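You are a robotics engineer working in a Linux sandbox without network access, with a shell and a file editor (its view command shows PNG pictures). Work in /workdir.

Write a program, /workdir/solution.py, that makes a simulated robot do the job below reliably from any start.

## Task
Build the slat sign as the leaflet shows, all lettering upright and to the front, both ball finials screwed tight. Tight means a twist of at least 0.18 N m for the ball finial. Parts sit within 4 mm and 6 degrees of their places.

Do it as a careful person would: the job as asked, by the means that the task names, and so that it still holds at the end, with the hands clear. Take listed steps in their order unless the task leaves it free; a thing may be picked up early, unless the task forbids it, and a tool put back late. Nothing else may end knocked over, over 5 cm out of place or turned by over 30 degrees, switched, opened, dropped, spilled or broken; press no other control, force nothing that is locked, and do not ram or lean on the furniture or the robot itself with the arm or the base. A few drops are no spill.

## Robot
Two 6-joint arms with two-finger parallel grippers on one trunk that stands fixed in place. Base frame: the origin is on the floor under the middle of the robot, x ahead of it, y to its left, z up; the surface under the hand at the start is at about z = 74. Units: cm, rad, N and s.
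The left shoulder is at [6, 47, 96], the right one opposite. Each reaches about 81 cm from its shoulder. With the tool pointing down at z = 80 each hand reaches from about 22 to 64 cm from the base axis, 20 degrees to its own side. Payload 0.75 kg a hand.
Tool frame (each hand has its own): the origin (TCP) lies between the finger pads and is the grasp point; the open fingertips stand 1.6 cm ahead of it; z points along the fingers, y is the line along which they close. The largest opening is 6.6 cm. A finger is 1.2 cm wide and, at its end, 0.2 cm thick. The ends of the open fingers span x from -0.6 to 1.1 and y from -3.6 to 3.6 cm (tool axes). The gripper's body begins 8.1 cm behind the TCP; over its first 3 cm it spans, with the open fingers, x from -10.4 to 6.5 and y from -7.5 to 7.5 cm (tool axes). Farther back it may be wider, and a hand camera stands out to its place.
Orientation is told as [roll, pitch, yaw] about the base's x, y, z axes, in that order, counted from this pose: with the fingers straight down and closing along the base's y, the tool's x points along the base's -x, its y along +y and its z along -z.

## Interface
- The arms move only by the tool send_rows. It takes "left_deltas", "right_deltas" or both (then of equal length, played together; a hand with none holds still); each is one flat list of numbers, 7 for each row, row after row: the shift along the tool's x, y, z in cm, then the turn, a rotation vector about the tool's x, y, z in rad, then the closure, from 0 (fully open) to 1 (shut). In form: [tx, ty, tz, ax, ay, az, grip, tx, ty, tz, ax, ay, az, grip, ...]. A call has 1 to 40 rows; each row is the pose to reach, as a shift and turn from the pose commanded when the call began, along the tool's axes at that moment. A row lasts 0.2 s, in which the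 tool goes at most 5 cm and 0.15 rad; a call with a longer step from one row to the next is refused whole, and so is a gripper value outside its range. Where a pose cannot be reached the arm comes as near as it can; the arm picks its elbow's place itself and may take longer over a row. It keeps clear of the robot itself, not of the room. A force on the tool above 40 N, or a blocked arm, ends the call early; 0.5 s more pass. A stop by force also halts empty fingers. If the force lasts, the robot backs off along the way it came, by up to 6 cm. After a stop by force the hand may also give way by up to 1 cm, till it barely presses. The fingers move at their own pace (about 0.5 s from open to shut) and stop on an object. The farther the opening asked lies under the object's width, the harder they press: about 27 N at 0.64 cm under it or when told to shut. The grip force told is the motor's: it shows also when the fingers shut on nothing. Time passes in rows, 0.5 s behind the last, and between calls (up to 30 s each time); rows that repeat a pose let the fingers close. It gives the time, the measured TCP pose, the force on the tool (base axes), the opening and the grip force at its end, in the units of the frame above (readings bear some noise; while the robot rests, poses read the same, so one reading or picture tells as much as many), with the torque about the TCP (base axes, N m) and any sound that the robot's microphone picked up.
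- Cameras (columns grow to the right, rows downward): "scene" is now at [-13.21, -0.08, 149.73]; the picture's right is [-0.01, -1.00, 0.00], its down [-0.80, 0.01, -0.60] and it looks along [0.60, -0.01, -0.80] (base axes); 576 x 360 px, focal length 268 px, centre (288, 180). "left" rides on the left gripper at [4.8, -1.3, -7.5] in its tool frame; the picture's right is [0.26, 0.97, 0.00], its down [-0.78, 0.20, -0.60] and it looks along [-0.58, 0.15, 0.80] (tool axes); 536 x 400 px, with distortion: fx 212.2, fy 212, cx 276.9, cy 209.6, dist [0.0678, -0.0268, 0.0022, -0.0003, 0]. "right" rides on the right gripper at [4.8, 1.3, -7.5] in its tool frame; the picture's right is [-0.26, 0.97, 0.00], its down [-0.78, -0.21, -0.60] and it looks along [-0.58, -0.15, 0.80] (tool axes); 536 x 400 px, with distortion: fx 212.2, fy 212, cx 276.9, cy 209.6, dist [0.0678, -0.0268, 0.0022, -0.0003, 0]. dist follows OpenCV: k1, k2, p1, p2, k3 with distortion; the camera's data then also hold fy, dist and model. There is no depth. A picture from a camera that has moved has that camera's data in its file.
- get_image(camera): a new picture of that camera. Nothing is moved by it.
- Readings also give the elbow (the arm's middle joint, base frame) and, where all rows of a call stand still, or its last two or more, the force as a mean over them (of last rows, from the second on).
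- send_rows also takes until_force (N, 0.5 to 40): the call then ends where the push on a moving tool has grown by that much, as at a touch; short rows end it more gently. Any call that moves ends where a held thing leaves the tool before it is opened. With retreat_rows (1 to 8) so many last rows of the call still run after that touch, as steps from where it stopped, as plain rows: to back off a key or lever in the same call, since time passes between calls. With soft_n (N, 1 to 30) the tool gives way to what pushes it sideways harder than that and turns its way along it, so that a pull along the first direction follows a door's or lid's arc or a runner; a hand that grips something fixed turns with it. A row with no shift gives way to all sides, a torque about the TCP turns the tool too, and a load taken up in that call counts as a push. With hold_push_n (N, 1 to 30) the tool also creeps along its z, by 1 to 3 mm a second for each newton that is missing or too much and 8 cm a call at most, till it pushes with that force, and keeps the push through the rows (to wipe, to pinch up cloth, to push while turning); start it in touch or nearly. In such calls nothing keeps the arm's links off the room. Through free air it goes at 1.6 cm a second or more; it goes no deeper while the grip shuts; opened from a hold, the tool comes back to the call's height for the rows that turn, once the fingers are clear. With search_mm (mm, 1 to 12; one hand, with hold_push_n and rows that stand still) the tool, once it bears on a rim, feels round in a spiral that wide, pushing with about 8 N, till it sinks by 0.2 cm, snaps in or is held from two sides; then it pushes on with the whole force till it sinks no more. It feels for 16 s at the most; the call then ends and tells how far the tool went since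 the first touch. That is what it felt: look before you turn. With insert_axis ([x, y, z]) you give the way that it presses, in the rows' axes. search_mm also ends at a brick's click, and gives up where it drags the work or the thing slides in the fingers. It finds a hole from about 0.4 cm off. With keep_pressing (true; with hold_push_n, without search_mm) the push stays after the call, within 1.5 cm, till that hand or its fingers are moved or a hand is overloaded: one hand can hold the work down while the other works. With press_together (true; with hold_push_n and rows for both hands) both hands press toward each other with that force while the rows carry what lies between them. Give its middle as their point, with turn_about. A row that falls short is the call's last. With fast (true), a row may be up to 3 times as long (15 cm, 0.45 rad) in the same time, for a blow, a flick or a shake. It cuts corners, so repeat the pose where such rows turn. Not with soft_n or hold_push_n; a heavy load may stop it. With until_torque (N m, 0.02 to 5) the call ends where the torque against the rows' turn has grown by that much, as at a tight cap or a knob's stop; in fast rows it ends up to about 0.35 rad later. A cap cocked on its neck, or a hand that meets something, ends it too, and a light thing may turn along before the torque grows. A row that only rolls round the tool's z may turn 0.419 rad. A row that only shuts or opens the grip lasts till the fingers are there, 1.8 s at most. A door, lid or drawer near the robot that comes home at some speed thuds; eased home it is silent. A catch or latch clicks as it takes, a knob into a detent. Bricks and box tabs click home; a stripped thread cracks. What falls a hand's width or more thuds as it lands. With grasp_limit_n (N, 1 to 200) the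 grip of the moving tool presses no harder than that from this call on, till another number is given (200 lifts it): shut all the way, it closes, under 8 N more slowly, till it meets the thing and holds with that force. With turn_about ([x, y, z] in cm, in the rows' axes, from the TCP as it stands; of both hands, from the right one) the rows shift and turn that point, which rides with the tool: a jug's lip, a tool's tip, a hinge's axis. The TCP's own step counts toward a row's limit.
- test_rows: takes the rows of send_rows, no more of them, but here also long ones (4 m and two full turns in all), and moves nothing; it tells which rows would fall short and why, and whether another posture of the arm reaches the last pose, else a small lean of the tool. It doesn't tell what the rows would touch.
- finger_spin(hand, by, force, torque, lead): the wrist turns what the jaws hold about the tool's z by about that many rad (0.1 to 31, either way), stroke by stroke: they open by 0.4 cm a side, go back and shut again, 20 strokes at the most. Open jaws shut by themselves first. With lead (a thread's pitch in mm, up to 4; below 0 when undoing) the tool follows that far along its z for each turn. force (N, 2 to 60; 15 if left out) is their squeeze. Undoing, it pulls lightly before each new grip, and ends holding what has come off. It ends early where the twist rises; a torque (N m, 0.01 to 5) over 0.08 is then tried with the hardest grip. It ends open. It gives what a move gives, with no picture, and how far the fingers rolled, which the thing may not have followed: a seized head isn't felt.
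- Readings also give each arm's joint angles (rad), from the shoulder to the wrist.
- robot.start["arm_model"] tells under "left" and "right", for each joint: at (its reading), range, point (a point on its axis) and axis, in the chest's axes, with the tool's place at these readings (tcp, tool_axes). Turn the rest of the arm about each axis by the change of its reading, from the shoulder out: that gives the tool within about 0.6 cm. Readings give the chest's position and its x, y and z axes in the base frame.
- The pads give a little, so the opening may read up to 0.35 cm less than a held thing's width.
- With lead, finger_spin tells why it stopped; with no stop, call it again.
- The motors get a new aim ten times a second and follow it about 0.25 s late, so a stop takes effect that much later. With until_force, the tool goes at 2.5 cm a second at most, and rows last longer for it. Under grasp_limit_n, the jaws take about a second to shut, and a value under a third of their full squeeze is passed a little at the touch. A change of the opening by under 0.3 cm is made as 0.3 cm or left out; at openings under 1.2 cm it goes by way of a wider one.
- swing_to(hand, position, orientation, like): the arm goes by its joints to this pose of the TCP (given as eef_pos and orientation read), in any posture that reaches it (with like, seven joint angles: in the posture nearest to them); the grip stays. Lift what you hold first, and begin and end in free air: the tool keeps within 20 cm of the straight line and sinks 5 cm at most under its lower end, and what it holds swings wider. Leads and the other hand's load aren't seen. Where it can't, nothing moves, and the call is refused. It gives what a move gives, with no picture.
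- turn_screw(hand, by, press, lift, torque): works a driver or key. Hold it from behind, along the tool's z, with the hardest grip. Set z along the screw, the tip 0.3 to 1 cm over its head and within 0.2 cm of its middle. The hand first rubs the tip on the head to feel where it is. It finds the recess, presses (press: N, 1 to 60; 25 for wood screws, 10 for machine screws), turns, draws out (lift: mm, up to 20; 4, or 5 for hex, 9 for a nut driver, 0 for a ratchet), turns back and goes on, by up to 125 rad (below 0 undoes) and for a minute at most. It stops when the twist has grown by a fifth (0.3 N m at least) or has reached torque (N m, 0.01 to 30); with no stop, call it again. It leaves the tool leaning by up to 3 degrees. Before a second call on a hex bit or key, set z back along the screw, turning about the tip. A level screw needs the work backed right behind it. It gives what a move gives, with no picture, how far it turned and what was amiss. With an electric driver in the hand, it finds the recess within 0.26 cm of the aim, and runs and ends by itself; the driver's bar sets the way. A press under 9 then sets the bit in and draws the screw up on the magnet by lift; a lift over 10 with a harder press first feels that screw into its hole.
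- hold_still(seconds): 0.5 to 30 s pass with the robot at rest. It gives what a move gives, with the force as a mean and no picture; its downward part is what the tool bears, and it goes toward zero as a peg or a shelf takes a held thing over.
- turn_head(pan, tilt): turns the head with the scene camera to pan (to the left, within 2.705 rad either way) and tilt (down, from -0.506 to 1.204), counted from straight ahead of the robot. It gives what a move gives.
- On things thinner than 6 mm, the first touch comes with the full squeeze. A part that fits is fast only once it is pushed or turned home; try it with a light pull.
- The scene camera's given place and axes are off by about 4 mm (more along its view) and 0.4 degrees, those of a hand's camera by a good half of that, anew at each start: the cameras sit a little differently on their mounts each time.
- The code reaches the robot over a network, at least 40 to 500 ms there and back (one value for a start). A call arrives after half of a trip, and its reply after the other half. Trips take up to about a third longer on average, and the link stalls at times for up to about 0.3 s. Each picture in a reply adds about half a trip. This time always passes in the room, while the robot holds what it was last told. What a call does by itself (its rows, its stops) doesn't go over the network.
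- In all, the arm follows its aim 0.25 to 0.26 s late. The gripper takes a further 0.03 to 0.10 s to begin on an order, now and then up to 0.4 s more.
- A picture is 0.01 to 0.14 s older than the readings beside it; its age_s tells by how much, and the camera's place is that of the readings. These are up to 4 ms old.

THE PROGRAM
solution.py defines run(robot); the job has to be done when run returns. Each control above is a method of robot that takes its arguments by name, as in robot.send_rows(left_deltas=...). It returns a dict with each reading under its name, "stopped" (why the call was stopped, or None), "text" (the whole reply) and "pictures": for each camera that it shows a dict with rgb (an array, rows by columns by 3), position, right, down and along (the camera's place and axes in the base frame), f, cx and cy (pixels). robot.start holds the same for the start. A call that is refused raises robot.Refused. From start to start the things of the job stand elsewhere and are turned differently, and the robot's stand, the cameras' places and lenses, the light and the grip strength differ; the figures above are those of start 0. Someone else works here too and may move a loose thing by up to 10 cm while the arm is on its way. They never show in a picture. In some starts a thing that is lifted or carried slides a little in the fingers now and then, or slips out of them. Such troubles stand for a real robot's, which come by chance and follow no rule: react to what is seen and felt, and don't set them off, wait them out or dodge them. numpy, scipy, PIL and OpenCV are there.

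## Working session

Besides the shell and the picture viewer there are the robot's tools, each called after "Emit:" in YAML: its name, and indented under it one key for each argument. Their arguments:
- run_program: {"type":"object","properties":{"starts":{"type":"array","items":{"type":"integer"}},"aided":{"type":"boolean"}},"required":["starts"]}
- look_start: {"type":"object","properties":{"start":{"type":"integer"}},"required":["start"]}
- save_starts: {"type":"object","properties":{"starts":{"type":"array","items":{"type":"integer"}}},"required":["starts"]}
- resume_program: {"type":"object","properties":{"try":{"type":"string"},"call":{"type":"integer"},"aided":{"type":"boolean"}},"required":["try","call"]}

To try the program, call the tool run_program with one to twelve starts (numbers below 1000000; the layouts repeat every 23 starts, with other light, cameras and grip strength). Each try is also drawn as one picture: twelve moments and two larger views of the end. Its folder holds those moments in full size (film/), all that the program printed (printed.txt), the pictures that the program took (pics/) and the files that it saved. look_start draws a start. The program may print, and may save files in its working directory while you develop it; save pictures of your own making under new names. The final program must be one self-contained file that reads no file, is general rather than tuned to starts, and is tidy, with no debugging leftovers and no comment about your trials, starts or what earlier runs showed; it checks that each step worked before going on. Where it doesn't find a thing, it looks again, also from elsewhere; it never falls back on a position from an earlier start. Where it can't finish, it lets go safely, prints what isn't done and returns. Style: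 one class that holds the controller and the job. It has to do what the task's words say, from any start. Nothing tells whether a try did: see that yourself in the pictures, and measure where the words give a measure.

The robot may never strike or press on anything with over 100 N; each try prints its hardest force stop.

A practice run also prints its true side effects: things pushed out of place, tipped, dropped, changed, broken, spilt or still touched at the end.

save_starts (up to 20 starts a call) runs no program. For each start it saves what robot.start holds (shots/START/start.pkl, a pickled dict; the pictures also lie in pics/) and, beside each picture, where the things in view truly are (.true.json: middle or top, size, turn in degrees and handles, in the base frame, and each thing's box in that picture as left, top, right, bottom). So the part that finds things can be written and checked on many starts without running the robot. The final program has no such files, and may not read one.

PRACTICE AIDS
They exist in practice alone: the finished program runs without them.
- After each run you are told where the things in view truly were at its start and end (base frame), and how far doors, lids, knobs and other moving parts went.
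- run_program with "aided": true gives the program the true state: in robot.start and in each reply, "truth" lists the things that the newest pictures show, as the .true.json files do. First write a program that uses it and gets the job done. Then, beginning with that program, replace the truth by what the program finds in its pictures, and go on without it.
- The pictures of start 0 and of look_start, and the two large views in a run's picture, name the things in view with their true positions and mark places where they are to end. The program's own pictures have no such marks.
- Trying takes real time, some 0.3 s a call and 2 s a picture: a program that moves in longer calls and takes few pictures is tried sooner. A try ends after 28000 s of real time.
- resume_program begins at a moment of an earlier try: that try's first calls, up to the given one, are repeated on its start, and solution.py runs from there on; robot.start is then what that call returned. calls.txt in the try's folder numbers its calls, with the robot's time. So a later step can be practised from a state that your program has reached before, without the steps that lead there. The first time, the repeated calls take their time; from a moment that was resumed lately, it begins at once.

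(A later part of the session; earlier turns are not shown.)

```bash
cd /workdir && cat src/30_vision.py src/40_frames.py
```

```text
# ---------------------------------------------------------------------------------------------
# Pictures.

def view_of(picture, camera):
    rgb = np.asarray(picture["rgb"], np.float32)
    return SimpleNamespace(
        camera=camera, rgb=rgb, image=cv2.GaussianBlur(rgb, (0, 0), 0.6), oriented=None, tints=None,
        size=np.array(rgb.shape[1::-1]), dist=np.array(picture.get("dist", np.zeros(5)), float),
        focal=np.array([picture["f"], picture.get("fy", picture["f"])]),
        centre=np.array([picture["cx"], picture["cy"]]) - 0.5)


def camera_pose(picture):
    axes = np.array([picture["right"], picture["down"], picture["along"]]).T
    return pose(picture["position"], Rotation.from_matrix(axes).as_matrix())


def project(view, points, camera=None):
    """The pixels of points in the base frame, and which of them lie in the picture."""
    local = apply(inv(view.camera.world if camera is None else camera), points)
    x, y = np.moveaxis(local[..., :2] / np.maximum(local[..., 2:], 1e-3), -1, 0)
    k1, k2, p1, p2, k3 = view.dist
    ahead = (local[..., 2] > 1) & (x * x + y * y < 2.8)
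    r = np.minimum(x * x + y * y, 2.8)
    gain = 1 + r * (k1 + r * (k2 + r * k3))
    bent = np.stack([x * gain + 2 * p1 * x * y + p2 * (r + 2 * x * x),
                     y * gain + 2 * p2 * x * y + p1 * (r + 2 * y * y)], -1)
    pixels = np.clip(bent * view.focal + view.centre, -3000, 3000)
    return pixels, ahead & (pixels > 3).all(-1) & (pixels < view.size - 4).all(-1)


def sample(image, pixels):
    table = np.asarray(pixels, np.float32).reshape(len(pixels), -1, 2)
    values = cv2.remap(image, table, None, cv2.INTER_LINEAR, borderMode=cv2.BORDER_REPLICATE)
    return values.reshape(pixels.shape[:-1] + image.shape[2:])


def hidden(eye, points, nodes):
    """Which points lie behind a solid of these nodes."""
    out = np.zeros(len(points), bool)
    for node in nodes:
        back = inv(node.world)
        start, form = apply(back, eye), node.shape
        rays = apply(back, points) - start
        share = np.clip(rays @ (form.middle - start) / (rays * rays).sum(1), 0, 1)
        near = ~out & (length(start + share[:, None] * rays - form.middle) < form.radius)
        if near.any():
            rate = rays[near] @ form.planes[:, :3].T
            gap = form.planes[:, :3] @ start + form.planes[:, 3] + 0.01
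            cross = -gap / np.where(np.abs(rate) < 1e-9, 1e-9, rate)
            firsts = np.cumsum([0] + form.counts[:-1])
            enter = np.maximum.reduceat(np.where(rate <= -1e-9, cross, 0), firsts, 1)
            leave = np.minimum.reduceat(np.where(rate > -1e-9, cross, 9), firsts, 1)
            reach = 1 - 0.03 / length(rays[near])[:, None]
            out[near] = ((enter > 0) & (enter < np.minimum(leave, reach))).any(1)
    return out


def marks_of(view, nodes, blockers):
    """The edge points of these nodes that should show in a view."""
    edges = np.concatenate([node.shape.edges for node in nodes])
    owner = np.repeat(np.arange(len(nodes)), [len(node.shape.edges) for node in nodes])
    worlds = np.array([node.world for node in nodes])[owner]
    turned = np.einsum("nab,nkb->nka", worlds[:, :3, :3], edges[:, :5])
    points, eye = turned[:, 0] + worlds[:, :3, 3], view.camera.world[:3, 3]
    facing = np.einsum("na,nfa->nf", unit(eye - points), turned[:, 2:4])
    smooth = edges[:, 5, 1] > 0
    pixels, shown = project(view, points)
    shown &= np.where(smooth, facing.prod(1) < 0, facing.max(1) > 0.03)
    shown[shown] = ~hidden(eye, points[shown], blockers)
    along, darker = (project(view, points + 0.01 * turned[:, k])[0] - pixels for k in (1, 4))
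    normals = unit(along) @ np.array([[0.0, 1], [-1, 0]])
    weights = np.minimum(1, length(along) * 100 * edges[:, 5, 0] / 3)
    weights *= np.where(smooth, 1, np.clip(np.abs(facing).min(1) / 0.2, 0.15, 1))
    totals = np.bincount(owner, weights * shown, len(nodes))
    variances = (0.6 ** 2 + (0.025 * view.focal[0] / length(points - eye)) ** 2) * (1 + totals / 60)[owner]
    return SimpleNamespace(
        nodes=nodes, owner=owner[shown], local=edges[shown, 0], normals=normals[shown],
        weights=weights[shown], totals=totals, trust=(weights / variances)[shown],
        dark=np.sign((darker * normals).sum(1).round(6))[shown])


def trace(view, marks):
    """The marks' pixels, and how these follow a small motion given in the base frame."""
    worlds = np.array([node.world for node in marks.nodes])[marks.owner]
    points = np.einsum("nab,nb->na", worlds[:, :3, :3], marks.local) + worlds[:, :3, 3]
    pixels = project(view, points + 0.01 * np.array([0 * X, X, Y, Z])[:, None])[0]
    slope = np.moveaxis(pixels[1:] - pixels[0], 0, -1) * 100
    return pixels[0], np.concatenate([slope, np.cross(points[:, None], slope)], -1)


def edges_near(view, pixels, marks, radius):
    """How far along each mark's normal the likeliest edge lies, and its strength from 0 to 1."""
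    steps = np.arange(-radius - 1, radius + 1.01, 0.5)
    line = pixels[:, None] + steps[:, None] * marks.normals[:, None]
    aside = marks.normals[:, None, ::-1] * (1, -1)
    profile = sum(sample(view.image, line + k * aside) for k in (-1, 0, 1)) / 3
    slope = profile[:, 2:] - profile[:, :-2]
    size = length(slope) * (slope.sum(2) * marks.dark[:, None] <= 0)
    mid, before, after = size[:, 1:-1], size[:, :-2], size[:, 2:]
    contrast = mid / np.sqrt(profile[:, 2:-2].mean(2) / 100 + 0.1)
    merit = np.where((mid >= before) & (mid > after), contrast / (contrast + 12), 0)
    best = (merit * np.exp(-0.7 * (steps[2:-2] / radius) ** 2)).argmax(1)
    pick = np.arange(len(best)), best
    bend = np.minimum(before[pick] + after[pick] - 2 * mid[pick], -1e-6)
    offsets = steps[2:-2][best] + 0.25 * np.clip((before[pick] - after[pick]) / bend, -1, 1)
    return offsets, np.clip((contrast[pick] - 2.5) / 7, 0, 1) * (merit[pick] > 0)


def oriented(view, blur):
    """Edge strength across each of 12 directions, spread by this many pixels."""
    if view.oriented is None:
        gx, gy = (cv2.Sobel(view.image, cv2.CV_32F, *d, scale=1 / 8) for d in ((1, 0), (0, 1)))
        gain = 1 / (view.image.mean(2) / 100 + 0.1)
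        xx, xy, yy = ((a * b).sum(2) * gain for a, b in ((gx, gx), (gx, gy), (gy, gy)))
        across = [np.maximum(c * c * xx + 2 * c * s * xy + s * s * yy, 0)
                  for c, s in ring(1, 24, start=0)[:12].astype(np.float32)]
        view.oriented = [a / (a + 60) * (a / (xx + yy + 1e-3)) ** 6 for a in across]
    width = 2 * int(5 * blur) + 1
    return [np.pad(cv2.GaussianBlur(m, (0, 0), blur) - 0.5 * cv2.blur(m, (width, width)), 1)
            for m in view.oriented]


def best_mixes(view, pixels, normals, modes, keep=4):
    """The likeliest mixes of the ways in which marks may be displaced, each of variance 1.

    The search begins on a coarse grid and narrows round its best points.
    """
    sizes = np.sqrt((modes ** 2).sum(1).mean(0)) + 1e-6
    bins = np.rint(np.arctan2(normals[:, 1], normals[:, 0]) * 12 / np.pi).astype(int) % 12
    step = 1.5
    while np.prod(2 * np.rint(3.3 * sizes / step) + 1) > 150000:
        step *= 1.5
    shifts = step * np.stack(grid(*(np.arange(-n, n + 1) for n in np.rint(3.3 * sizes / step))), 1)
    while True:
        shifts = shifts[length(shifts / sizes) < 4]
        mixes, maps = np.float32(shifts / sizes), oriented(view, 0.55 * step)
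        scores = np.zeros(len(mixes))
        for pixel, mode, k in zip(np.float32(pixels + 1.5), np.float32(modes), bins):
            u, v = (mode @ mixes.T + pixel[:, None]).astype(int)
            scores += maps[k][v.clip(0, view.size[1] + 1), u.clip(0, view.size[0] + 1)]
        scores = scores / len(pixels) - 0.003 / step * length(mixes) ** 2
        peaks, least = [], scores.max() - 0.4 * abs(scores.max())
        while len(peaks) < (keep if step < 2 else 25) and scores.max() >= least:
            peaks.append(shifts[scores.argmax()])
            scores[length(shifts - peaks[-1]) < 2.1 * step] = -np.inf
        if step < 2:
            return np.array(peaks) / sizes
        step /= 1.5
        around = np.stack(grid(*([-1, 0, 1] if size > step / 5 else [0] for size in sizes)), 1)
        shifts = (np.array(peaks)[:, None] + step * around).reshape(-1, len(sizes))


def likeness(tints, colour):
    """How well tints match a colour, from 0 to 1."""
    margins = np.minimum(tints - TINTS[colour][0], TINTS[colour][1] - tints) / (0.3, 0.08, 0.08)
    return np.clip(margins + 0.5, 0, 1).prod(-1)


def spots(colour, weight, xs, ys, zs):
    """Places on a thing that have a colour (its own if None), or with a weight below 0 have not."""
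    points = np.stack(grid(xs, ys, zs), 1)
    return [(point, colour, weight / len(points)) for point in points]


def likely_places(view, probes, middle, reach, yaws, keep):
    """The (match, x, y, yaw) at which the coloured spots of a thing on the table match a view best.

    A spot may be allowed several colours; each of them then counts up to its even share.
    """
    cell = 0.4
    pad = int(max(length(point[:2]) for point, _, _ in probes) / cell) + 2
    xs, ys = (m + cell * np.arange(-n - pad, n + pad + 1)
              for m, n in zip(middle, (np.array(reach) / cell).astype(int)))
    rows, columns = len(xs) - 2 * pad, len(ys) - 2 * pad
    levels = {}
    for height in {point[2] for point, _, _ in probes}:
        pixels, shown = project(view, np.stack(grid(xs, ys, TABLE + height), 1))
        tints = sample(view.tints, pixels.reshape(len(xs), len(ys), 2))
        levels[height] = np.where(shown.reshape(len(xs), -1, 1), tints, 9)
    total, most = np.zeros((len(yaws), rows, columns), np.float32), 0
    for colour in sorted({colour for _, colours, _ in probes for colour in colours}):
        own = [probe for probe in probes if colour in probe[1]]
        maps = {z: np.float32(likeness(levels[z], colour)) for z in {point[2] for point, _, _ in own}}
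        share = sum(max(weight, 0) / len(colours) for _, colours, weight in own)
        for sums, axes in zip(total, rot(np.outer(yaws, Z))):
            score = np.zeros_like(sums)
            for point, _, weight in own:
                i, j = np.rint(axes @ point / cell)[:2].astype(int) + pad
                score += weight * maps[point[2]][i:i + rows, j:j + columns]
            sums += np.minimum(score, share)
        most += share
    best, out = total.max(0) / most, []
    for _ in range(keep):
        i, j = np.unravel_index(best.argmax(), best.shape)
        out.append((best[i, j], xs[i + pad], ys[j + pad], yaws[total[:, i, j].argmax()]))
        best[max(i - 4, 0):i + 5, max(j - 4, 0):j + 5] = -1
    return out


def gaps(points, nodes):
    """About how far each point is from the nearest solid of these nodes; below 0 inside."""
    flat = points.reshape(-1, 3).astype(np.float32)
    out = np.full(len(flat), FAR, np.float32)
    for node in nodes:
        form, back = node.shape, inv(node.world).astype(np.float32)
        near = length(flat - apply(node.world, form.middle).astype(np.float32)) < form.radius + FAR
        if near.any():
            planes = form.planes.astype(np.float32) @ back
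            heights = planes[:, :3] @ flat[near].T + planes[:, 3:]
            solids = np.split(heights, np.cumsum(form.counts[:-1]))
            out[near] = np.minimum(out[near], np.min([s.max(0) for s in solids], 0))
    return out.reshape(points.shape[:-1])


def lineage(node):
    return [node] + lineage(node.parent) if node else []


def among(node, nodes):
    return any(node is other for other in nodes)


# ---------------------------------------------------------------------------------------------

class SignBuilder:
    """The controller and the job."""

    def __init__(self, robot):
        self.robot = robot
        self.nodes, self.cov = [], np.zeros((0, 0))
        self.random = np.random.default_rng(0)
        self.head = self.add("head")
        self.scene = self.add("scene", sigma=[0.4, 0.4, 0.6] + [0.007] * 3, parent=self.head)
        self.arms = self.left, self.right = self.add_arm("left", 1), self.add_arm("right", -1)
        self.left.other, self.right.other = self.right, self.left
        self.add_room()
        self.add_kit()
        self.built = []
        self.read(robot.start)

    # ----------------------------------------------------------------------------- the frames

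    def add(self, name, rest=np.eye(4), sigma=0, parent=None, form=None, **extra):
        """A new frame. It lies within about `sigma` of `rest`, as seen from its parent."""
        node = SimpleNamespace(**{"name": name, "shape": form, "known": True, "probes": [],
                                  "colour": None, "arm": None, **extra})
        node.slot = np.arange(6) + len(self.cov)
        self.cov = np.pad(self.cov, (0, 6))
        self.nodes.append(node)
        self.put(node, rest, sigma, parent)
        return node

    def add_arm(self, name, side):
        arm = SimpleNamespace(
            name=name, side=side, q=np.zeros(6), offsets=np.zeros(6), aim=None, closure=0.0,
            width=OPEN, held=None, lens=None, drag=np.c_[np.zeros(6), STICKING],
            drag_cov=np.tile(np.diag([3e-3, 2e-3]) ** 2, (6, 1, 1)))
        shoulder = self.robot.start["arm_model"][name]["point"][1] + 96 * Z
        arm.base = self.add("base", pose(shoulder), [0.45] * 3 + [0.002] * 3)
        arm.joints = self.add("joints", sigma=np.array([1.5, 1.5, 2, 4, 3, 3]) * DEG,
                              parent=arm.base, arm=arm)
        arm.hand = self.add("hand", sigma=WOBBLE, parent=arm.joints, form=hand_shape(side))
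        arm.mount = self.add("mount", sigma=[0.22] * 3 + [0.005] * 3, parent=arm.hand)
        arm.camera = self.add(name, parent=arm.mount)
        arm.grasp = self.add("grasp", parent=arm.hand)
        arm.fingers = [self.add("finger", parent=arm.hand, form=finger_shape(s)) for s in (1, -1)]
        arm.links = [self.add("upper arm", form=shape([box((-3, -4, -4), (7, 4, 33))])),
                     self.add("forearm", form=shape([slab(3, 3.2, -3, 33)]))]
        arm.body = [arm.hand, *arm.fingers, *arm.links]
        return arm

    def add_room(self):
        """The table, the robot's platform, and the space kept clear over the other kits."""
        solids = {"table": [box((10, -150, 60), (150, 150, TABLE))],
                  "platform": [box((-40, -60, 60), (18.5, 60, 83.6)),
                               box((-8, 37, 80), (17, 57, 100)), box((-8, -57, 80), (17, -37, 100))],
                  "other kits": [box((36, 34, 70), (100, 120, 80)), box((74, 33, 70), (100, 120, 106)),
                                 box((20, -120, 70), (100, -54, 81)),
                                 box((55, -120, 70), (100, -62, 106))]}
        self.table, self.platform, self.surroundings = (
            self.add(name, form=shape(parts, balls=[])) for name, parts in solids.items())

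    def add_kit(self):
        def loose(name, form, probes=()):
            return self.add(name, form=form, probes=list(probes), known=False)

        def stocked(name, form, probes, holder, places, colour=None):
            return [self.add(name, place, [0.06, 0.04, 0.03, 0.015, 0.004, 0.005], holder, form,
                             probes=probes, colour=colour) for place in places]

        span = np.linspace(-1, 1, 9)
        self.foot = loose("foot", foot_shape(), (
            spots("brown", 1, 10.5 * span, [-3, 0, 3], 3.6)
            + spots("dark", 0.4, [-POST_X, POST_X], 0, 3.6)
            + spots("brown", -0.5, 9 * span, [-6, 6], 3.6)
            + spots("brown", -0.3, [-13, 13], [-2, 2], 3.6)))
        self.label_seen = False
        self.rail = loose("cross rail", rail_shape(), (
            spots("wood", 1, [-10, -7.4, -6.3, -3, -1.8, 1.8, 3, 6.3, 7.4, 10], [-0.6, 0.6], 1.4)
            + spots("dark", 0.6, [-POST_X, -STAR_PITCH, 0, STAR_PITCH, POST_X], 0, 1.4)
            + spots("dark", -0.6, [-6.8, -2.4, 2.4, 6.8], 0, 1.4)
            + spots("wood", -0.8, 9 * span, [-3.2, 3.2], 1.4)
            + spots("wood", -0.2, [-12.2, 12.2], 0, 1.4)))
        self.post_rack = loose("post rack", block_shape(7, 3, 3.2))
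        self.posts = stocked(
            "post", post_shape(), spots("post", 1, [-0.7, 0.7], 0, [0, 2, 9, 16, 18.3])
            + spots("post", -0.5, [-2.8, 2.8], 0, [2, 16]) + spots("post", -0.5, 0, 0, [-4, 21.5]),
            self.post_rack, [upright(-4, 0, 3.2, 0), upright(4, 0, 3.2, np.pi)])
        self.slat_rack = loose("slat rack", rack_shape(6.4, 1.3))
        self.slats = stocked(
            "slat", block_shape(8.4, 0.4, SLAT_HEIGHT), spots(None, 1, 7.8 * span, 0, 2.9)
            + spots(None, -0.4, [-9.6, 9.6], 0, 2.9),
            self.slat_rack, shift(0, 4.0 * np.arange(-2, 3), 0.5), SLATS)
        self.spacer_rack = loose("spacer rack", rack_shape(5, 1.6))
        self.spacers = stocked(
            "spacer", block_shape(8.4, 0.4, SPACER_HEIGHT), spots("dark", 1, 7.8 * span, 0, 0.6)
            + spots("dark", -0.8, 7.8 * span[::2], [-1.9, 1.9], 0.6)
            + spots("dark", -0.2, [-9.4, 9.4], 0, 0.6),
            self.spacer_rack, shift(0, 3.9 * np.arange(-2, 3), 1.2))
        self.finials = [loose("finial", finial_shape(), (
            spots("white", 1, [-0.6, 0, 0.6], [-0.6, 0, 0.6], 2.4)
            + spots("white", -0.8, [-2.5, 2.5], [-1, 1], 2.4)
            + spots("white", -0.8, [-1, 1], [-2.5, 2.5], 2.4)
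            + spots("red", -1, [-2, 2], [-2, 2], 2.4))) for _ in range(2)]
        self.star_rack = loose("star rack", block_shape(8.5, 2, 1.8))
        self.stars = stocked(
            "star", star_shape(), spots(None, 1, [-0.6, 0, 0.6], -0.4, [1.5, 2.3])
            + spots(None, -0.3, [-3.3, 3.3], -0.4, 1.5),
            self.star_rack, shift(7.0 * np.arange(-1, 2), 0, 1.8), STARS)
        self.leaflet = loose("leaflet", leaflet_shape(), (
            spots("white", 1, 21 * span, 0.6, 1) + spots("white", -1, 20 * span, -1.2, 0)
            + spots("white", -0.5, [-23, 23], 0.6, 1)))
        self.parts = [self.foot, self.rail, *self.posts, *self.slats, *self.spacers,
                      *self.finials, *self.stars]
        leans, offsets = (np.unique(np.outer([-1, 1], sizes)) for sizes in (
            [0, 5, 10, 15, 20, 27, 30], [0, 1.5, 3, 3.8, 4.5]))
        for parts, holds in (
                ([self.rail], holds_of(2.4, 4.6, 3, 3.5 * span[::2], 0.45, 2, leans, [-8, 0, 8])),
                (self.posts, holds_of(2.4, 4.6, 4, 0, [6, 8, 10], 4, np.arange(40, 76, 5), beside=True)),
                (self.slats, holds_of(0.8, 2.6, 4.5, offsets, 1.7, 2, leans)),
                (self.spacers, holds_of(0.8, 2.6, 2.5, offsets, 0.15, 2, leans)),
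                (self.finials, holds_of(2.8, 4.8, 4, -TIP[0], 0.8, 16, np.arange(0, 51, 10))),
                (self.stars, holds_of(0.8, 3, 2.5, 0, 1.3, 2, leans, np.arange(-15, 16, 3)))):
            for part in parts:
                part.holds = holds

    def put(self, node, rest, sigma, parent=None):
        """Gives a frame a new place, and forgets all else about it."""
        node.rest, node.parent = rest, parent
        node.world = (parent.world if parent else np.eye(4)) @ rest
        self.loosen(node, sigma, 0)

    def loosen(self, node, sigma, keep=1.0):
        """Adds doubt about a frame's place, and keeps only a share of the former error."""
        self.cov[node.slot] *= keep
        self.cov[:, node.slot] *= keep
        self.cov[node.slot, node.slot] += np.square(sigma)

    def hang(self, node, parent, world=None):
        """Hangs a frame on another one, where it is."""
        world = node.world if world is None else world
        change = np.eye(len(self.cov))
        change[node.slot] = np.linalg.solve(screws(world), self.motion(node) - self.motion(parent))
        self.cov = change @ self.cov @ change.T
        node.parent, node.rest = parent, inv(parent.world) @ world if parent else world
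        self.refresh()

    def motion(self, node):
        """How a frame moves, in the base frame, with each of the errors."""
        out = np.zeros((6, len(self.cov)))
        for link in lineage(node):
            out[:, link.slot] = link.screws if link.arm else screws(link.world)
        return out

    def doubt(self, node, seen_from=None):
        """The standard errors of a frame along and about its own axes."""
        rows = np.linalg.solve(screws(node.world), self.motion(node) - self.motion(seen_from))
        return np.sqrt(np.abs(np.diag(rows @ self.cov @ rows.T)))

    def refresh(self, errors=None, commit=False):
        """Works out where all frames lie, with these errors made good."""
        errors = np.zeros(len(self.cov)) if errors is None else errors
        for node, step in zip(self.nodes, untwist(errors.reshape(-1, 6))):
            if node.arm:
                arm, offsets = node.arm, node.arm.offsets + errors[node.slot]
                frames = arm.base.world @ chain(arm.side, arm.q + offsets)
                node.world, node.screws = frames[6], joint_screws(arm.side, frames).T
                arm.links[0].rest, arm.links[1].rest = frames[1:3]
                arm.offsets = offsets if commit else arm.offsets
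            else:
                local = node.rest @ step
                node.world = node.parent.world @ local if node.parent else local
                node.rest = local if commit else node.rest

    def things(self, but=()):
        """All solid frames whose place is known."""
        return [node for node in self.nodes if node.shape and not among(node, but)
                and all(link.known for link in lineage(node))]

    def children(self, node):
        return [other for other in self.nodes if other.parent is node]
```

```bash
cd /workdir && cat src/45_look.py src/50_move.py
```

```text
    # -------------------------------------------------------------------------------- looking

    def read(self, reply):
        """Takes over the readings of a reply."""
        self.reply = reply
        for arm in self.arms:
            axes = Rotation.from_euler("xyz", reply[arm.name + "_orientation"]).as_matrix() @ DOWN
            tool = pose(reply[arm.name + "_eef_pos"], axes)
            if arm.lens is None:
                picture = reply["pictures"][arm.name]
                arm.lens = arm.mount.rest = inv(tool) @ camera_pose(picture)
                arm.view, arm.shoulder = view_of(picture, arm.camera), arm.base.rest
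            arm.width = reply[arm.name + "_grip_width"]
            arm.fingers[0].rest, arm.fingers[1].rest = shift(y=np.array([0.5, -0.5]) * arm.width)
            self.moved(arm, tool)
        self.refresh()

    def moved(self, arm, tool):
        q = joints_for(arm.side, inv(arm.shoulder) @ tool)
        keep = np.exp(-length(q - arm.q) / 0.7)
        arm.hand.rest = untwist(keep * twist(arm.hand.rest))
        self.loosen(arm.hand, WOBBLE * np.sqrt(1 - keep ** 2), keep)
        arm.q = q

    def picture(self, arm=None):
        """A new view from a hand's camera, or else from the head's."""
        name = arm.name if arm else "scene"
        picture = self.robot.get_image(camera=name)["pictures"][name]
        if arm:
            self.moved(arm, camera_pose(picture) @ inv(arm.lens))
            self.put(arm.camera, np.eye(4), [0.008] * 3 + [0.0005] * 3, arm.mount)
        else:
            self.head.rest = camera_pose(picture)
        self.refresh()
        return view_of(picture, arm.camera if arm else self.scene)

    def blockers(self):
        return self.things(but=[self.table, self.surroundings])

    def tint(self, view):
        """Gives a view its colours, taken against the bare table's."""
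        if view.tints is None:
            points = np.stack(grid(np.arange(20, 70, 1.5), np.arange(-50, 34, 1.5), TABLE), 1)
            pixels, shown = project(view, points)
            shown[shown] = ~hidden(view.camera.world[:3, 3], points[shown], self.blockers())
            pixels = pixels[shown] if shown.sum() > 20 else pixels
            logs = np.log((view.image + 8) / (np.median(sample(view.image, pixels), 0) + 8))
            view.tints = np.float32(logs @ np.array([[1 / 3, 1, 0], [1 / 3, -1, -1], [1 / 3, 0, 1]]))

    def tints_at(self, view, frame, points):
        """The tints at those of these points of a frame that show; None if few do."""
        self.tint(view)
        points = apply(frame.world, points)
        pixels, shown = project(view, points)
        shown &= ~hidden(view.camera.world[:3, 3], points, self.blockers())
        return sample(view.tints, pixels[shown]) if shown.sum() >= max(2, len(points) / 4) else None

    def motions(self, view, nodes):
        """The errors that bear on a view of these nodes, and how each node moves with them."""
        motions = np.array([self.motion(node) for node in nodes]) - self.motion(view.camera)
        used = np.flatnonzero((np.abs(motions).max((0, 1)) > 1e-9) & (self.cov.diagonal() > 0))
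        return used, motions[:, :, used]

    def guesses(self, view, nodes):
        """A few sets of errors that lay the nodes' edges near those in the picture."""
        marks = marks_of(view, nodes, self.blockers())
        if marks.weights.sum() < 3:
            return []
        used, motions = self.motions(view, nodes)
        pixels, rows = trace(view, marks)
        pick = np.searchsorted(np.cumsum(marks.weights), np.linspace(0.002, 0.998, 300)
                               * marks.weights.sum())
        variances, axes = np.linalg.eigh(self.cov[np.ix_(used, used)])
        scales = np.sqrt(variances.clip(1e-14))
        moves = rows[pick] @ motions[marks.owner[pick]] @ (axes * scales)
        ways = np.linalg.eigh(np.tensordot(moves, moves, ((0, 1), (0, 1))))[1][:, :-7:-1]
        mixes = best_mixes(view, pixels[pick], marks.normals[pick], moves @ ways)
        return [self.cov[:, used] @ (axes / scales) @ ways @ mix for mix in mixes]

    def fit(self, view, nodes, errors, radii=(4, 3, 2.5, 2, 1.5)):
        """Refines errors till the nodes' edges lie on the picture's. Nothing is taken over yet."""
        self.refresh(errors)
        marks = marks_of(view, nodes, self.blockers())
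        if not len(marks.owner):
            return None
        shown = marks.totals
        used, motions = self.motions(view, nodes)
        cov, motions = self.cov[np.ix_(used, used)], motions[marks.owner]
        for radius in radii:
            pixels, rows = trace(view, marks)
            rows = np.einsum("nk,nka,nam->nm", marks.normals, rows, motions, optimize=True)
            miss, strength = edges_near(view, pixels, marks, radius)
            goal = miss + rows @ errors[used]
            for _ in range(4):
                trust = marks.trust * strength / (1 + (miss / (0.45 * radius)) ** 2) ** 2
                gain = rows.T @ (rows * trust[:, None])
                pull = np.linalg.solve(np.eye(len(used)) + gain @ cov, rows.T @ (goal * trust))
                miss = goal - rows @ (cov @ pull)
            errors = self.cov[:, used] @ pull
            self.refresh(errors)
        agreed = np.bincount(marks.owner, marks.weights * strength * np.exp(-(miss / 0.9) ** 2),
                             len(nodes))
        surprise = pull @ cov @ pull
        return SimpleNamespace(errors=errors, used=used, gain=gain, shown=shown, surprise=surprise,
                               shares=agreed / np.maximum(shown, 1e-9),
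                               merit=(agreed.sum() - 0.15 * surprise) / (shown.sum() + 5))

    def best_fit(self, view, nodes):
        fits = [self.fit(view, nodes, errors) for errors in self.guesses(view, nodes)]
        self.refresh()
        return max(filter(None, fits), key=lambda fit: fit.merit, default=None)

    def observe(self, view, nodes, search=True):
        """Corrects all frames by what a view shows of these nodes; returns those that it confirms."""
        fit = self.best_fit(view, nodes) if search else self.fit(view, nodes, np.zeros(len(self.cov)))
        if fit and fit.surprise < 60:
            nodes = [n for n, shown, share in zip(nodes, fit.shown, fit.shares)
                     if shown > 5 and share > 0.42]
            fit = nodes and self.fit(view, nodes, fit.errors, (2, 1.5))
            if fit:
                across = self.cov[:, fit.used]
                self.cov = self.cov - across @ np.linalg.solve(
                    np.eye(len(fit.used)) + fit.gain @ across[fit.used], fit.gain @ across.T)
                self.cov = (self.cov + self.cov.T) / 2
                self.refresh(fit.errors, commit=True)
                return nodes
        self.refresh()
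        return []

    def find(self, view, thing, reach=None):
        """Searches a view for a thing on the table: all over, or this far round its last place."""
        self.tint(view)
        members = [thing] + self.children(thing)
        probes = [(apply(inv(thing.world) @ member.world, point).round(2),
                   (colour,) if colour else member.colour, weight)
                  for member in members for point, colour, weight in member.probes]
        outlined = [member for member in members if len(member.shape.edges)]
        area = (thing.world[:2, 3], (reach, reach)) if reach else ((52, -6), (32, 42))
        yaws = np.arange(-90, 90, 3) * DEG + (yaw_of(thing.world) if thing.known else -np.pi / 2)
        others = self.things(but=[self.table, *members, *self.left.body, *self.right.body])
        rest, known, cov, options = thing.rest, thing.known, self.cov, []
        for match, x, y, yaw in likely_places(
                view, probes, *area, yaws[:1] if among(thing, self.finials) else yaws, 8):
            place = upright(x, y, TABLE, yaw)
            balls = thing.shape.balls
            taken = (gaps(apply(place, balls[:, :3]), others) < balls[:, 3] / 2).any()
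            if match > 0.2 and not taken and len(options) < 3:
                self.cov = np.zeros_like(cov)
                self.lay(thing, place, 0.9)
                fit = self.best_fit(view, outlined)
                if fit:
                    self.refresh(fit.errors)
                    options.append((match + fit.merit, thing.world))
        self.cov = cov.copy()
        if options:
            self.lay(thing, max(options, key=lambda option: option[0])[1], 4)
            if self.observe(view, outlined, search=False):
                return True
        thing.rest, thing.known, self.cov = rest, known, cov
        self.refresh()
        return False

    def lay(self, thing, place, sigma):
        """Takes a thing to stand on the table, near this place."""
        spin = 0 if among(thing, self.finials) else sigma / 12
        self.put(thing, upright(*place[:2, 3], TABLE, yaw_of(place)),
                 [sigma, sigma, 0.01, 0.001, 0.0005, spin])
        thing.known = True
        self.refresh()

    def read_label(self, view):
        """Turns the foot's frame so that the label is at its front, if a long side shows well."""
        foot = self.foot
        sight = unit(apply(inv(foot.world), view.camera.world[:3, 3]) - 1.8 * Z)
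        middle, ends = (
            self.tints_at(view, foot, np.stack(grid(xs, 4.3 * np.sign(sight[1]), [1.4, 2.2]), 1))
            for xs in (np.linspace(-6, 6, 13), [-10, -9, 9, 10]))
        if not self.label_seen and abs(sight[1]) > 0.3 and middle is not None and ends is not None:
            brighter = np.median(middle[:, 0]) - np.median(ends[:, 0])
            self.label_seen = not 0.15 < brighter < 0.35
            if self.label_seen and (brighter > 0.25) == (sight[1] > 0):
                self.hang(foot, None, foot.world @ turn(Z, np.pi))

    def name_colours(self, view, parts, colours):
        """Tells coloured parts apart, and lists them in the order of these colours."""
        tints = [self.tints_at(view, part, [point for point, _, weight in part.probes if weight > 0])
                 for part in parts]
        if any(tint is None for tint in tints):
            return False
        matches = np.array([[likeness(tint, colour).mean() for tint in tints] for colour in colours])
        rows, order = linear_sum_assignment(matches, maximize=True)
        if np.sort(matches[rows, order])[1] < 0.4:
            return False
        parts[:] = [parts[i] for i in order]
        for part, colour in zip(parts, colours):
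            part.colour, part.name = (colour,), f"{colour} {part.name}"
        return True


    def look(self, arm, nodes):
        """Takes a picture with a hand's camera; returns those of these nodes that it confirms."""
        self.view = self.picture(arm)
        return self.observe(self.view, [n for n in nodes if among(n, self.things())])
    # --------------------------------------------------------------------------------- moving

    def posture(self, arm, tools):
        """The joint readings at which the hand truly is at these poses."""
        return joints_for(arm.side, inv(arm.base.world) @ tools @ inv(arm.hand.rest)) - arm.offsets

    def clearance(self, arm, q, ignore=(), width=None):
        """How much room the arm and its load have in each of these postures."""
        frames = arm.base.world @ chain(arm.side, np.reshape(q, (-1, 6)) + arm.offsets)
        spare = np.array([0, 0, 0, 1])
        half = (arm.width if width is None else width) / 2
        balls = [finger.shape.balls + (0, side * half, 0, 0)
                 for finger, side in zip(arm.fingers, (1, -1))]
        balls.append(arm.hand.shape.balls + 0.3 * spare)
        if arm.held:
            load = arm.held.shape.balls
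            balls.append(np.c_[apply(inv(arm.hand.world) @ arm.held.world, load[:, :3]), load[:, 3]])
        balls, forearm = np.concatenate(balls), arm.links[1].shape.balls + spare
        points = np.concatenate([apply(frames[:, 6], balls[:, :3]),
                                 apply(frames[:, 2], forearm[:, :3])], 1)
        room = np.minimum(gaps(points, self.things([*arm.body, *arm.other.body, arm.held, *ignore])),
                          gaps(points, [n for n in arm.other.body if not among(n, ignore)]) - 1.5)
        return (room - np.r_[balls[:, 3], forearm[:, 3]]).min(1)

    def choose(self, arm, paths, costs, need=0.1, enough=1.0, count=1, **options):
        """The cheapest of these joint paths that are in reach and have room, as {index: cost}."""
        reach = leeway(paths).min(1)
        costs = costs + 600 * np.maximum(0.2 - reach, 0) ** 2
        order = np.flatnonzero((reach > 0) & (np.abs(np.diff(paths, axis=1)) < 0.6).all((1, 2)))
        order, totals = order[np.argsort(costs[order])], {}
        for batch in np.array_split(order, len(order) // 60 + 1):
            if not len(batch) or (np.array([*totals.values()]) <= costs[batch[0]]).sum() >= count:
                break
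            room = self.clearance(arm, paths[batch], **options).reshape(len(batch), -1).min(1)
            totals.update({i: costs[i] + 10 * max(1 - r / enough, 0)
                           for i, r in zip(batch, room) if r > need})
        return {i: totals[i] for i in sorted(totals, key=totals.get)[:count]}

    def route(self, arm, goal):
        """Joint postures that lead to a goal through free air, or None."""
        ends = np.array([arm.q, goal])
        tools = (arm.base.world @ chain(arm.side, ends + arm.offsets))[:, 6]
        ups, backs = grid([0, 5, 12, 22], [0, 5, 12])
        lifts = self.posture(arm, shift(z=ups[1:]) @ tools[:, None] @ shift(z=-backs[1:]))
        strays = (ends[0] + self.random.random((120, 1)) * (ends[1] - ends[0])
                  + self.random.normal(size=(120, 6)) * (0.3, 0.3, 0.3, 0.4, 0.4, 0.5)
                  - (0, 0.25, 0.1, 0, 0, 0))
        stops = np.concatenate([lifts.reshape(-1, 6), strays])
        stops = stops[leeway(stops) > 0]
        stops = np.concatenate([ends, stops[self.clearance(arm, stops) > 1.5]])
        spans = length((stops[:, None] - stops) * LEVERS)
        tight = self.clearance(arm, ends)

        def free(a, b):
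            way = np.linspace(stops[a], stops[b], int(spans[a, b] / 1.2) + 2)
            need = (tight + 0.12 * length((way[:, None] - ends) * LEVERS)).min(1).clip(max=2) - 0.15
            return all((self.clearance(arm, way[k]) > need[k]).all()
                       for k in (slice(len(way) // 2 % 5, None, 5), slice(None)))

        queue, done = [(0.0, 0.0, [0])], set()
        for _ in range(1500):
            while queue and queue[0][2][-1] in done:
                heapq.heappop(queue)
            if not queue:
                break
            _, cost, way = heapq.heappop(queue)
            if len(way) == 1 or free(*way[-2:]):
                if way[-1] == 1:
                    return stops[way]
                done.add(way[-1])
                for stop in set(range(len(stops))) - done:
                    total = cost + spans[way[-1], stop] + 3
                    heapq.heappush(queue, (total + 1.3 * spans[stop, 1], total, way + [stop]))
        return None

    def send(self, arm, aims, **options):
        """Commands these poses, seen from the shoulder; tells whether nothing stopped the arm."""
        require(leeway(joints_for(arm.side, aims)).min() > -0.07, "a move is out of reach")
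        rows = [arm.aim]
        for aim in aims:
            step = length(twist(inv(rows[-1]) @ aim).reshape(2, 3)) / (4.5, 0.14)
            rows += list(between(rows[-1], aim, np.linspace(0, 1, int(step.max()) + 2)[1:]))
        for batch in np.array_split(rows[1:], len(rows) // 40 + 1):
            deltas = np.c_[twist(inv(arm.aim) @ batch), np.full(len(batch), arm.closure)]
            self.read(self.robot.send_rows(**{arm.name + "_deltas": deltas.ravel().tolist()}, **options))
            arm.aim = batch[-1]
            if self.reply["stopped"]:
                arm.aim = chain(arm.side, arm.q)[6]
                return False
        return True

    def aims(self, arm, q, heading=None, force=0 * Z, point=TIP):
        """The poses to command for these joint angles, with sag and friction made good.

        The joints are to move with this heading, and a point in the tool's frame is to bear a force.
        """
        frames = arm.base.world @ chain(arm.side, q + arm.offsets)
        moment = np.cross(apply(frames[..., 6, :, :], [point])[..., 0, :], force)
        wrench = np.concatenate([force + 0 * moment, moment], -1)
        lead = GIVE * np.einsum("...ja,...a->...j", joint_screws(arm.side, frames), wrench) / 100
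        heading = np.clip(lead / 0.003, -1, 1) if heading is None else heading
        lead += arm.drag[:, 0] + heading * arm.drag[:, 1] - sag(arm.side, q)
        return chain(arm.side, q + lead)[..., 6, :, :]

    def follow(self, arm, way, pace=2.6, force=0 * Z):
        """Moves through these postures, `pace` cm a row, with the fingertips bearing this force."""
        start = arm.q
        way = np.concatenate([[start], np.reshape(way, (-1, 6))])
        marks = np.r_[0, np.cumsum(length(np.diff(way, axis=0) * LEVERS) + 1e-9)]
        shares = np.linspace(0, 1, int(1.25 * marks[-1] / pace) + 2)
        shares = np.interp(np.r_[shares, 1], [0, 0.12, 0.85, 1], [0, 0.06, 0.94, 1])
        path = np.stack([np.interp(shares * marks[-1], marks, joint) for joint in way.T], 1)
        steps = np.diff(path, axis=0)
        steps[-1] = steps[-2]
        heading = np.clip(steps * len(steps) / 0.003, -1, 1)
        done = self.send(arm, self.aims(arm, path[1:], heading, force))
        if done and not force.any():
            self.learn_drag(arm, start, heading[-1], arm.aim)
        return done

    def slide(self, arm, step, point=None, pace=0.5, free=True):
        """Shifts a point that rides with the hand; returns by how much it fell short.

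        The aim is not turned, which keeps the wrist steady. A joint stays put till its aim leaves
        a band of friction, so the aims are sought at which such joints take the point there.
        """
        point = arm.hand.world[:3, 3] if point is None else point
        start, local = arm.q, apply(inv(arm.joints.world), point)
        count = int(length(step) / pace) + 1
        steps = np.outer(np.r_[1:count + 1, count] / count, step)
        aims = pose(arm.aim[:3, 3] + steps, arm.aim[:3, :3])
        lag = sag(arm.side, joints_for(arm.side, aims)) - arm.drag[:, 0]
        for _ in range(50):
            rests = joints_for(arm.side, aims) + lag
            q = np.clip(start, rests - arm.drag[:, 1], rests + arm.drag[:, 1])
            tools = arm.base.world @ chain(arm.side, q + arm.offsets)[:, 6]
            aims[:, :3, 3] += 0.7 * np.clip(point + steps - apply(tools, [local])[:, 0], -0.3, 0.3)
        eased = pose(self.aims(arm, q[-1], 0)[:3, 3], arm.aim[:3, :3])
        if self.send(arm, np.array([*aims, aims[-1], aims[-1], eased]) if free else aims) and free:
            self.learn_drag(arm, start, np.sign(arm.q - start), aims[-1])
        return point + step - apply(arm.joints.world, local)

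    def learn_drag(self, arm, start, heading, aim):
        """Updates each joint's steady lag and its band of friction after a move through free air."""
        change = min(1.0, length(arm.q - start) / 0.6)
        arm.drag_cov += np.diag([1.5e-3, 1e-3]) ** 2 * (change + 0.1)
        lags = joints_for(arm.side, aim) + sag(arm.side, arm.q) - arm.q
        for j, (steady, band) in enumerate(arm.drag):
            slid = abs(arm.q[j] - start[j]) > 0.003 and abs(heading[j]) > 0.9
            if slid or abs(lags[j] - steady) > band:
                row = np.array([1, np.sign(heading[j] if slid else lags[j] - steady)])
                gain = arm.drag_cov[j] @ row / (row @ arm.drag_cov[j] @ row + 2e-3 ** 2)
                arm.drag[j] += gain * np.clip(lags[j] - row @ arm.drag[j], -0.008, 0.008)
                arm.drag_cov[j] -= np.outer(gain, row @ arm.drag_cov[j])
        arm.drag[:, 1] = arm.drag[:, 1].clip(0.5 * STICKING, 2 * STICKING)

    def press(self, arm, force, point=None):
        """Draws the aim ahead till a point on the hand bears this force; returns how it moved."""
        point = apply(arm.hand.world, TIP) if point is None else point
        local = apply(inv(arm.joints.world), point)
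        aim = self.aims(arm, arm.q, None, force, local)
        self.send(arm, between(arm.aim, aim, [0.3, 0.6, 0.85, 1, 1]))
        return apply(arm.joints.world, local) - point

    def steer(self, arm, tool, pace=1.0):
        """Moves the hand straight to a pose."""
        way = self.posture(arm, between(arm.hand.world, tool, np.linspace(0, 1, 9)[1:]))
        return self.follow(arm, way, pace)

    def settle(self, arm, node, goal, points, within=0.05, tilt=0.03, tries=8):
        """Brings the hand, or the part in it, to a pose in free air; mostly these points of it count.

        It returns how far they stay off sideways.
        """
        for left in range(tries, -1, -1):
            places = apply(node.world, points)
            misses = apply(goal, points) - places
            step, sideways = misses.mean(0), length(misses[:, :2]).max()
            turned = (length(twist(inv(node.world) @ goal)[3:]) > tilt * (1 + 0.3 * (tries - left))
                      or length((misses - step)[:, :2]).max() > 0.9 * within)
            if not left or (not turned and sideways < within and abs(step[2]) < 3 * within):
                return sideways
            if turned and left > 2:
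                self.steer(arm, goal @ inv(node.world) @ arm.hand.world)
            else:
                self.slide(arm, step, places.mean(0))

    def roll(self, arm, angle, pace=0.4, **options):
        """Turns the wrist alone, about the tool's z; tells whether nothing stopped it."""
        start, angles = arm.q[5], np.linspace(0, angle, int(abs(angle) / pace) + 2)[1:]
        rows = np.outer(angles, np.eye(7)[5]) + arm.closure * np.eye(7)[6]
        self.read(self.robot.send_rows(**{arm.name + "_deltas": rows.ravel().tolist()}, **options))
        arm.aim = chain(arm.side, arm.q)[6] if self.reply["stopped"] else arm.aim @ turn(Z, angle)
        return not self.reply["stopped"]

    def travel(self, arm, goal):
        """Goes to a posture by a free way; tells whether it got there."""
        way = self.route(arm, goal) if leeway(goal) > -0.04 else None
        return way is not None and self.follow(arm, way[1:])

    def park(self, arm):
        """Draws an arm back to its own side, out of the head's view of the work."""
        goal = self.posture(arm, pose((24, 52 * arm.side, 107), DOWN))
        return length(goal - arm.q) < 0.15 or self.travel(arm, goal)

    def anchor(self, arm, place):
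        """Sends an arm to a place by its joints, which also makes its commanded pose known."""
        self.read(self.robot.swing_to(hand=arm.name, position=list(place), orientation=[0, 0, 0]))
        arm.aim = inv(arm.shoulder) @ pose(place, DOWN)

    def grip(self, arm, width, **options):
        """Sets the fingers' opening; 0 shuts them with full force."""
        arm.closure = 1 - width / OPEN
        rows = [0.0] * 6 + [arm.closure]
        self.read(self.robot.send_rows(**{arm.name + "_deltas": rows * 2}, **options))
```

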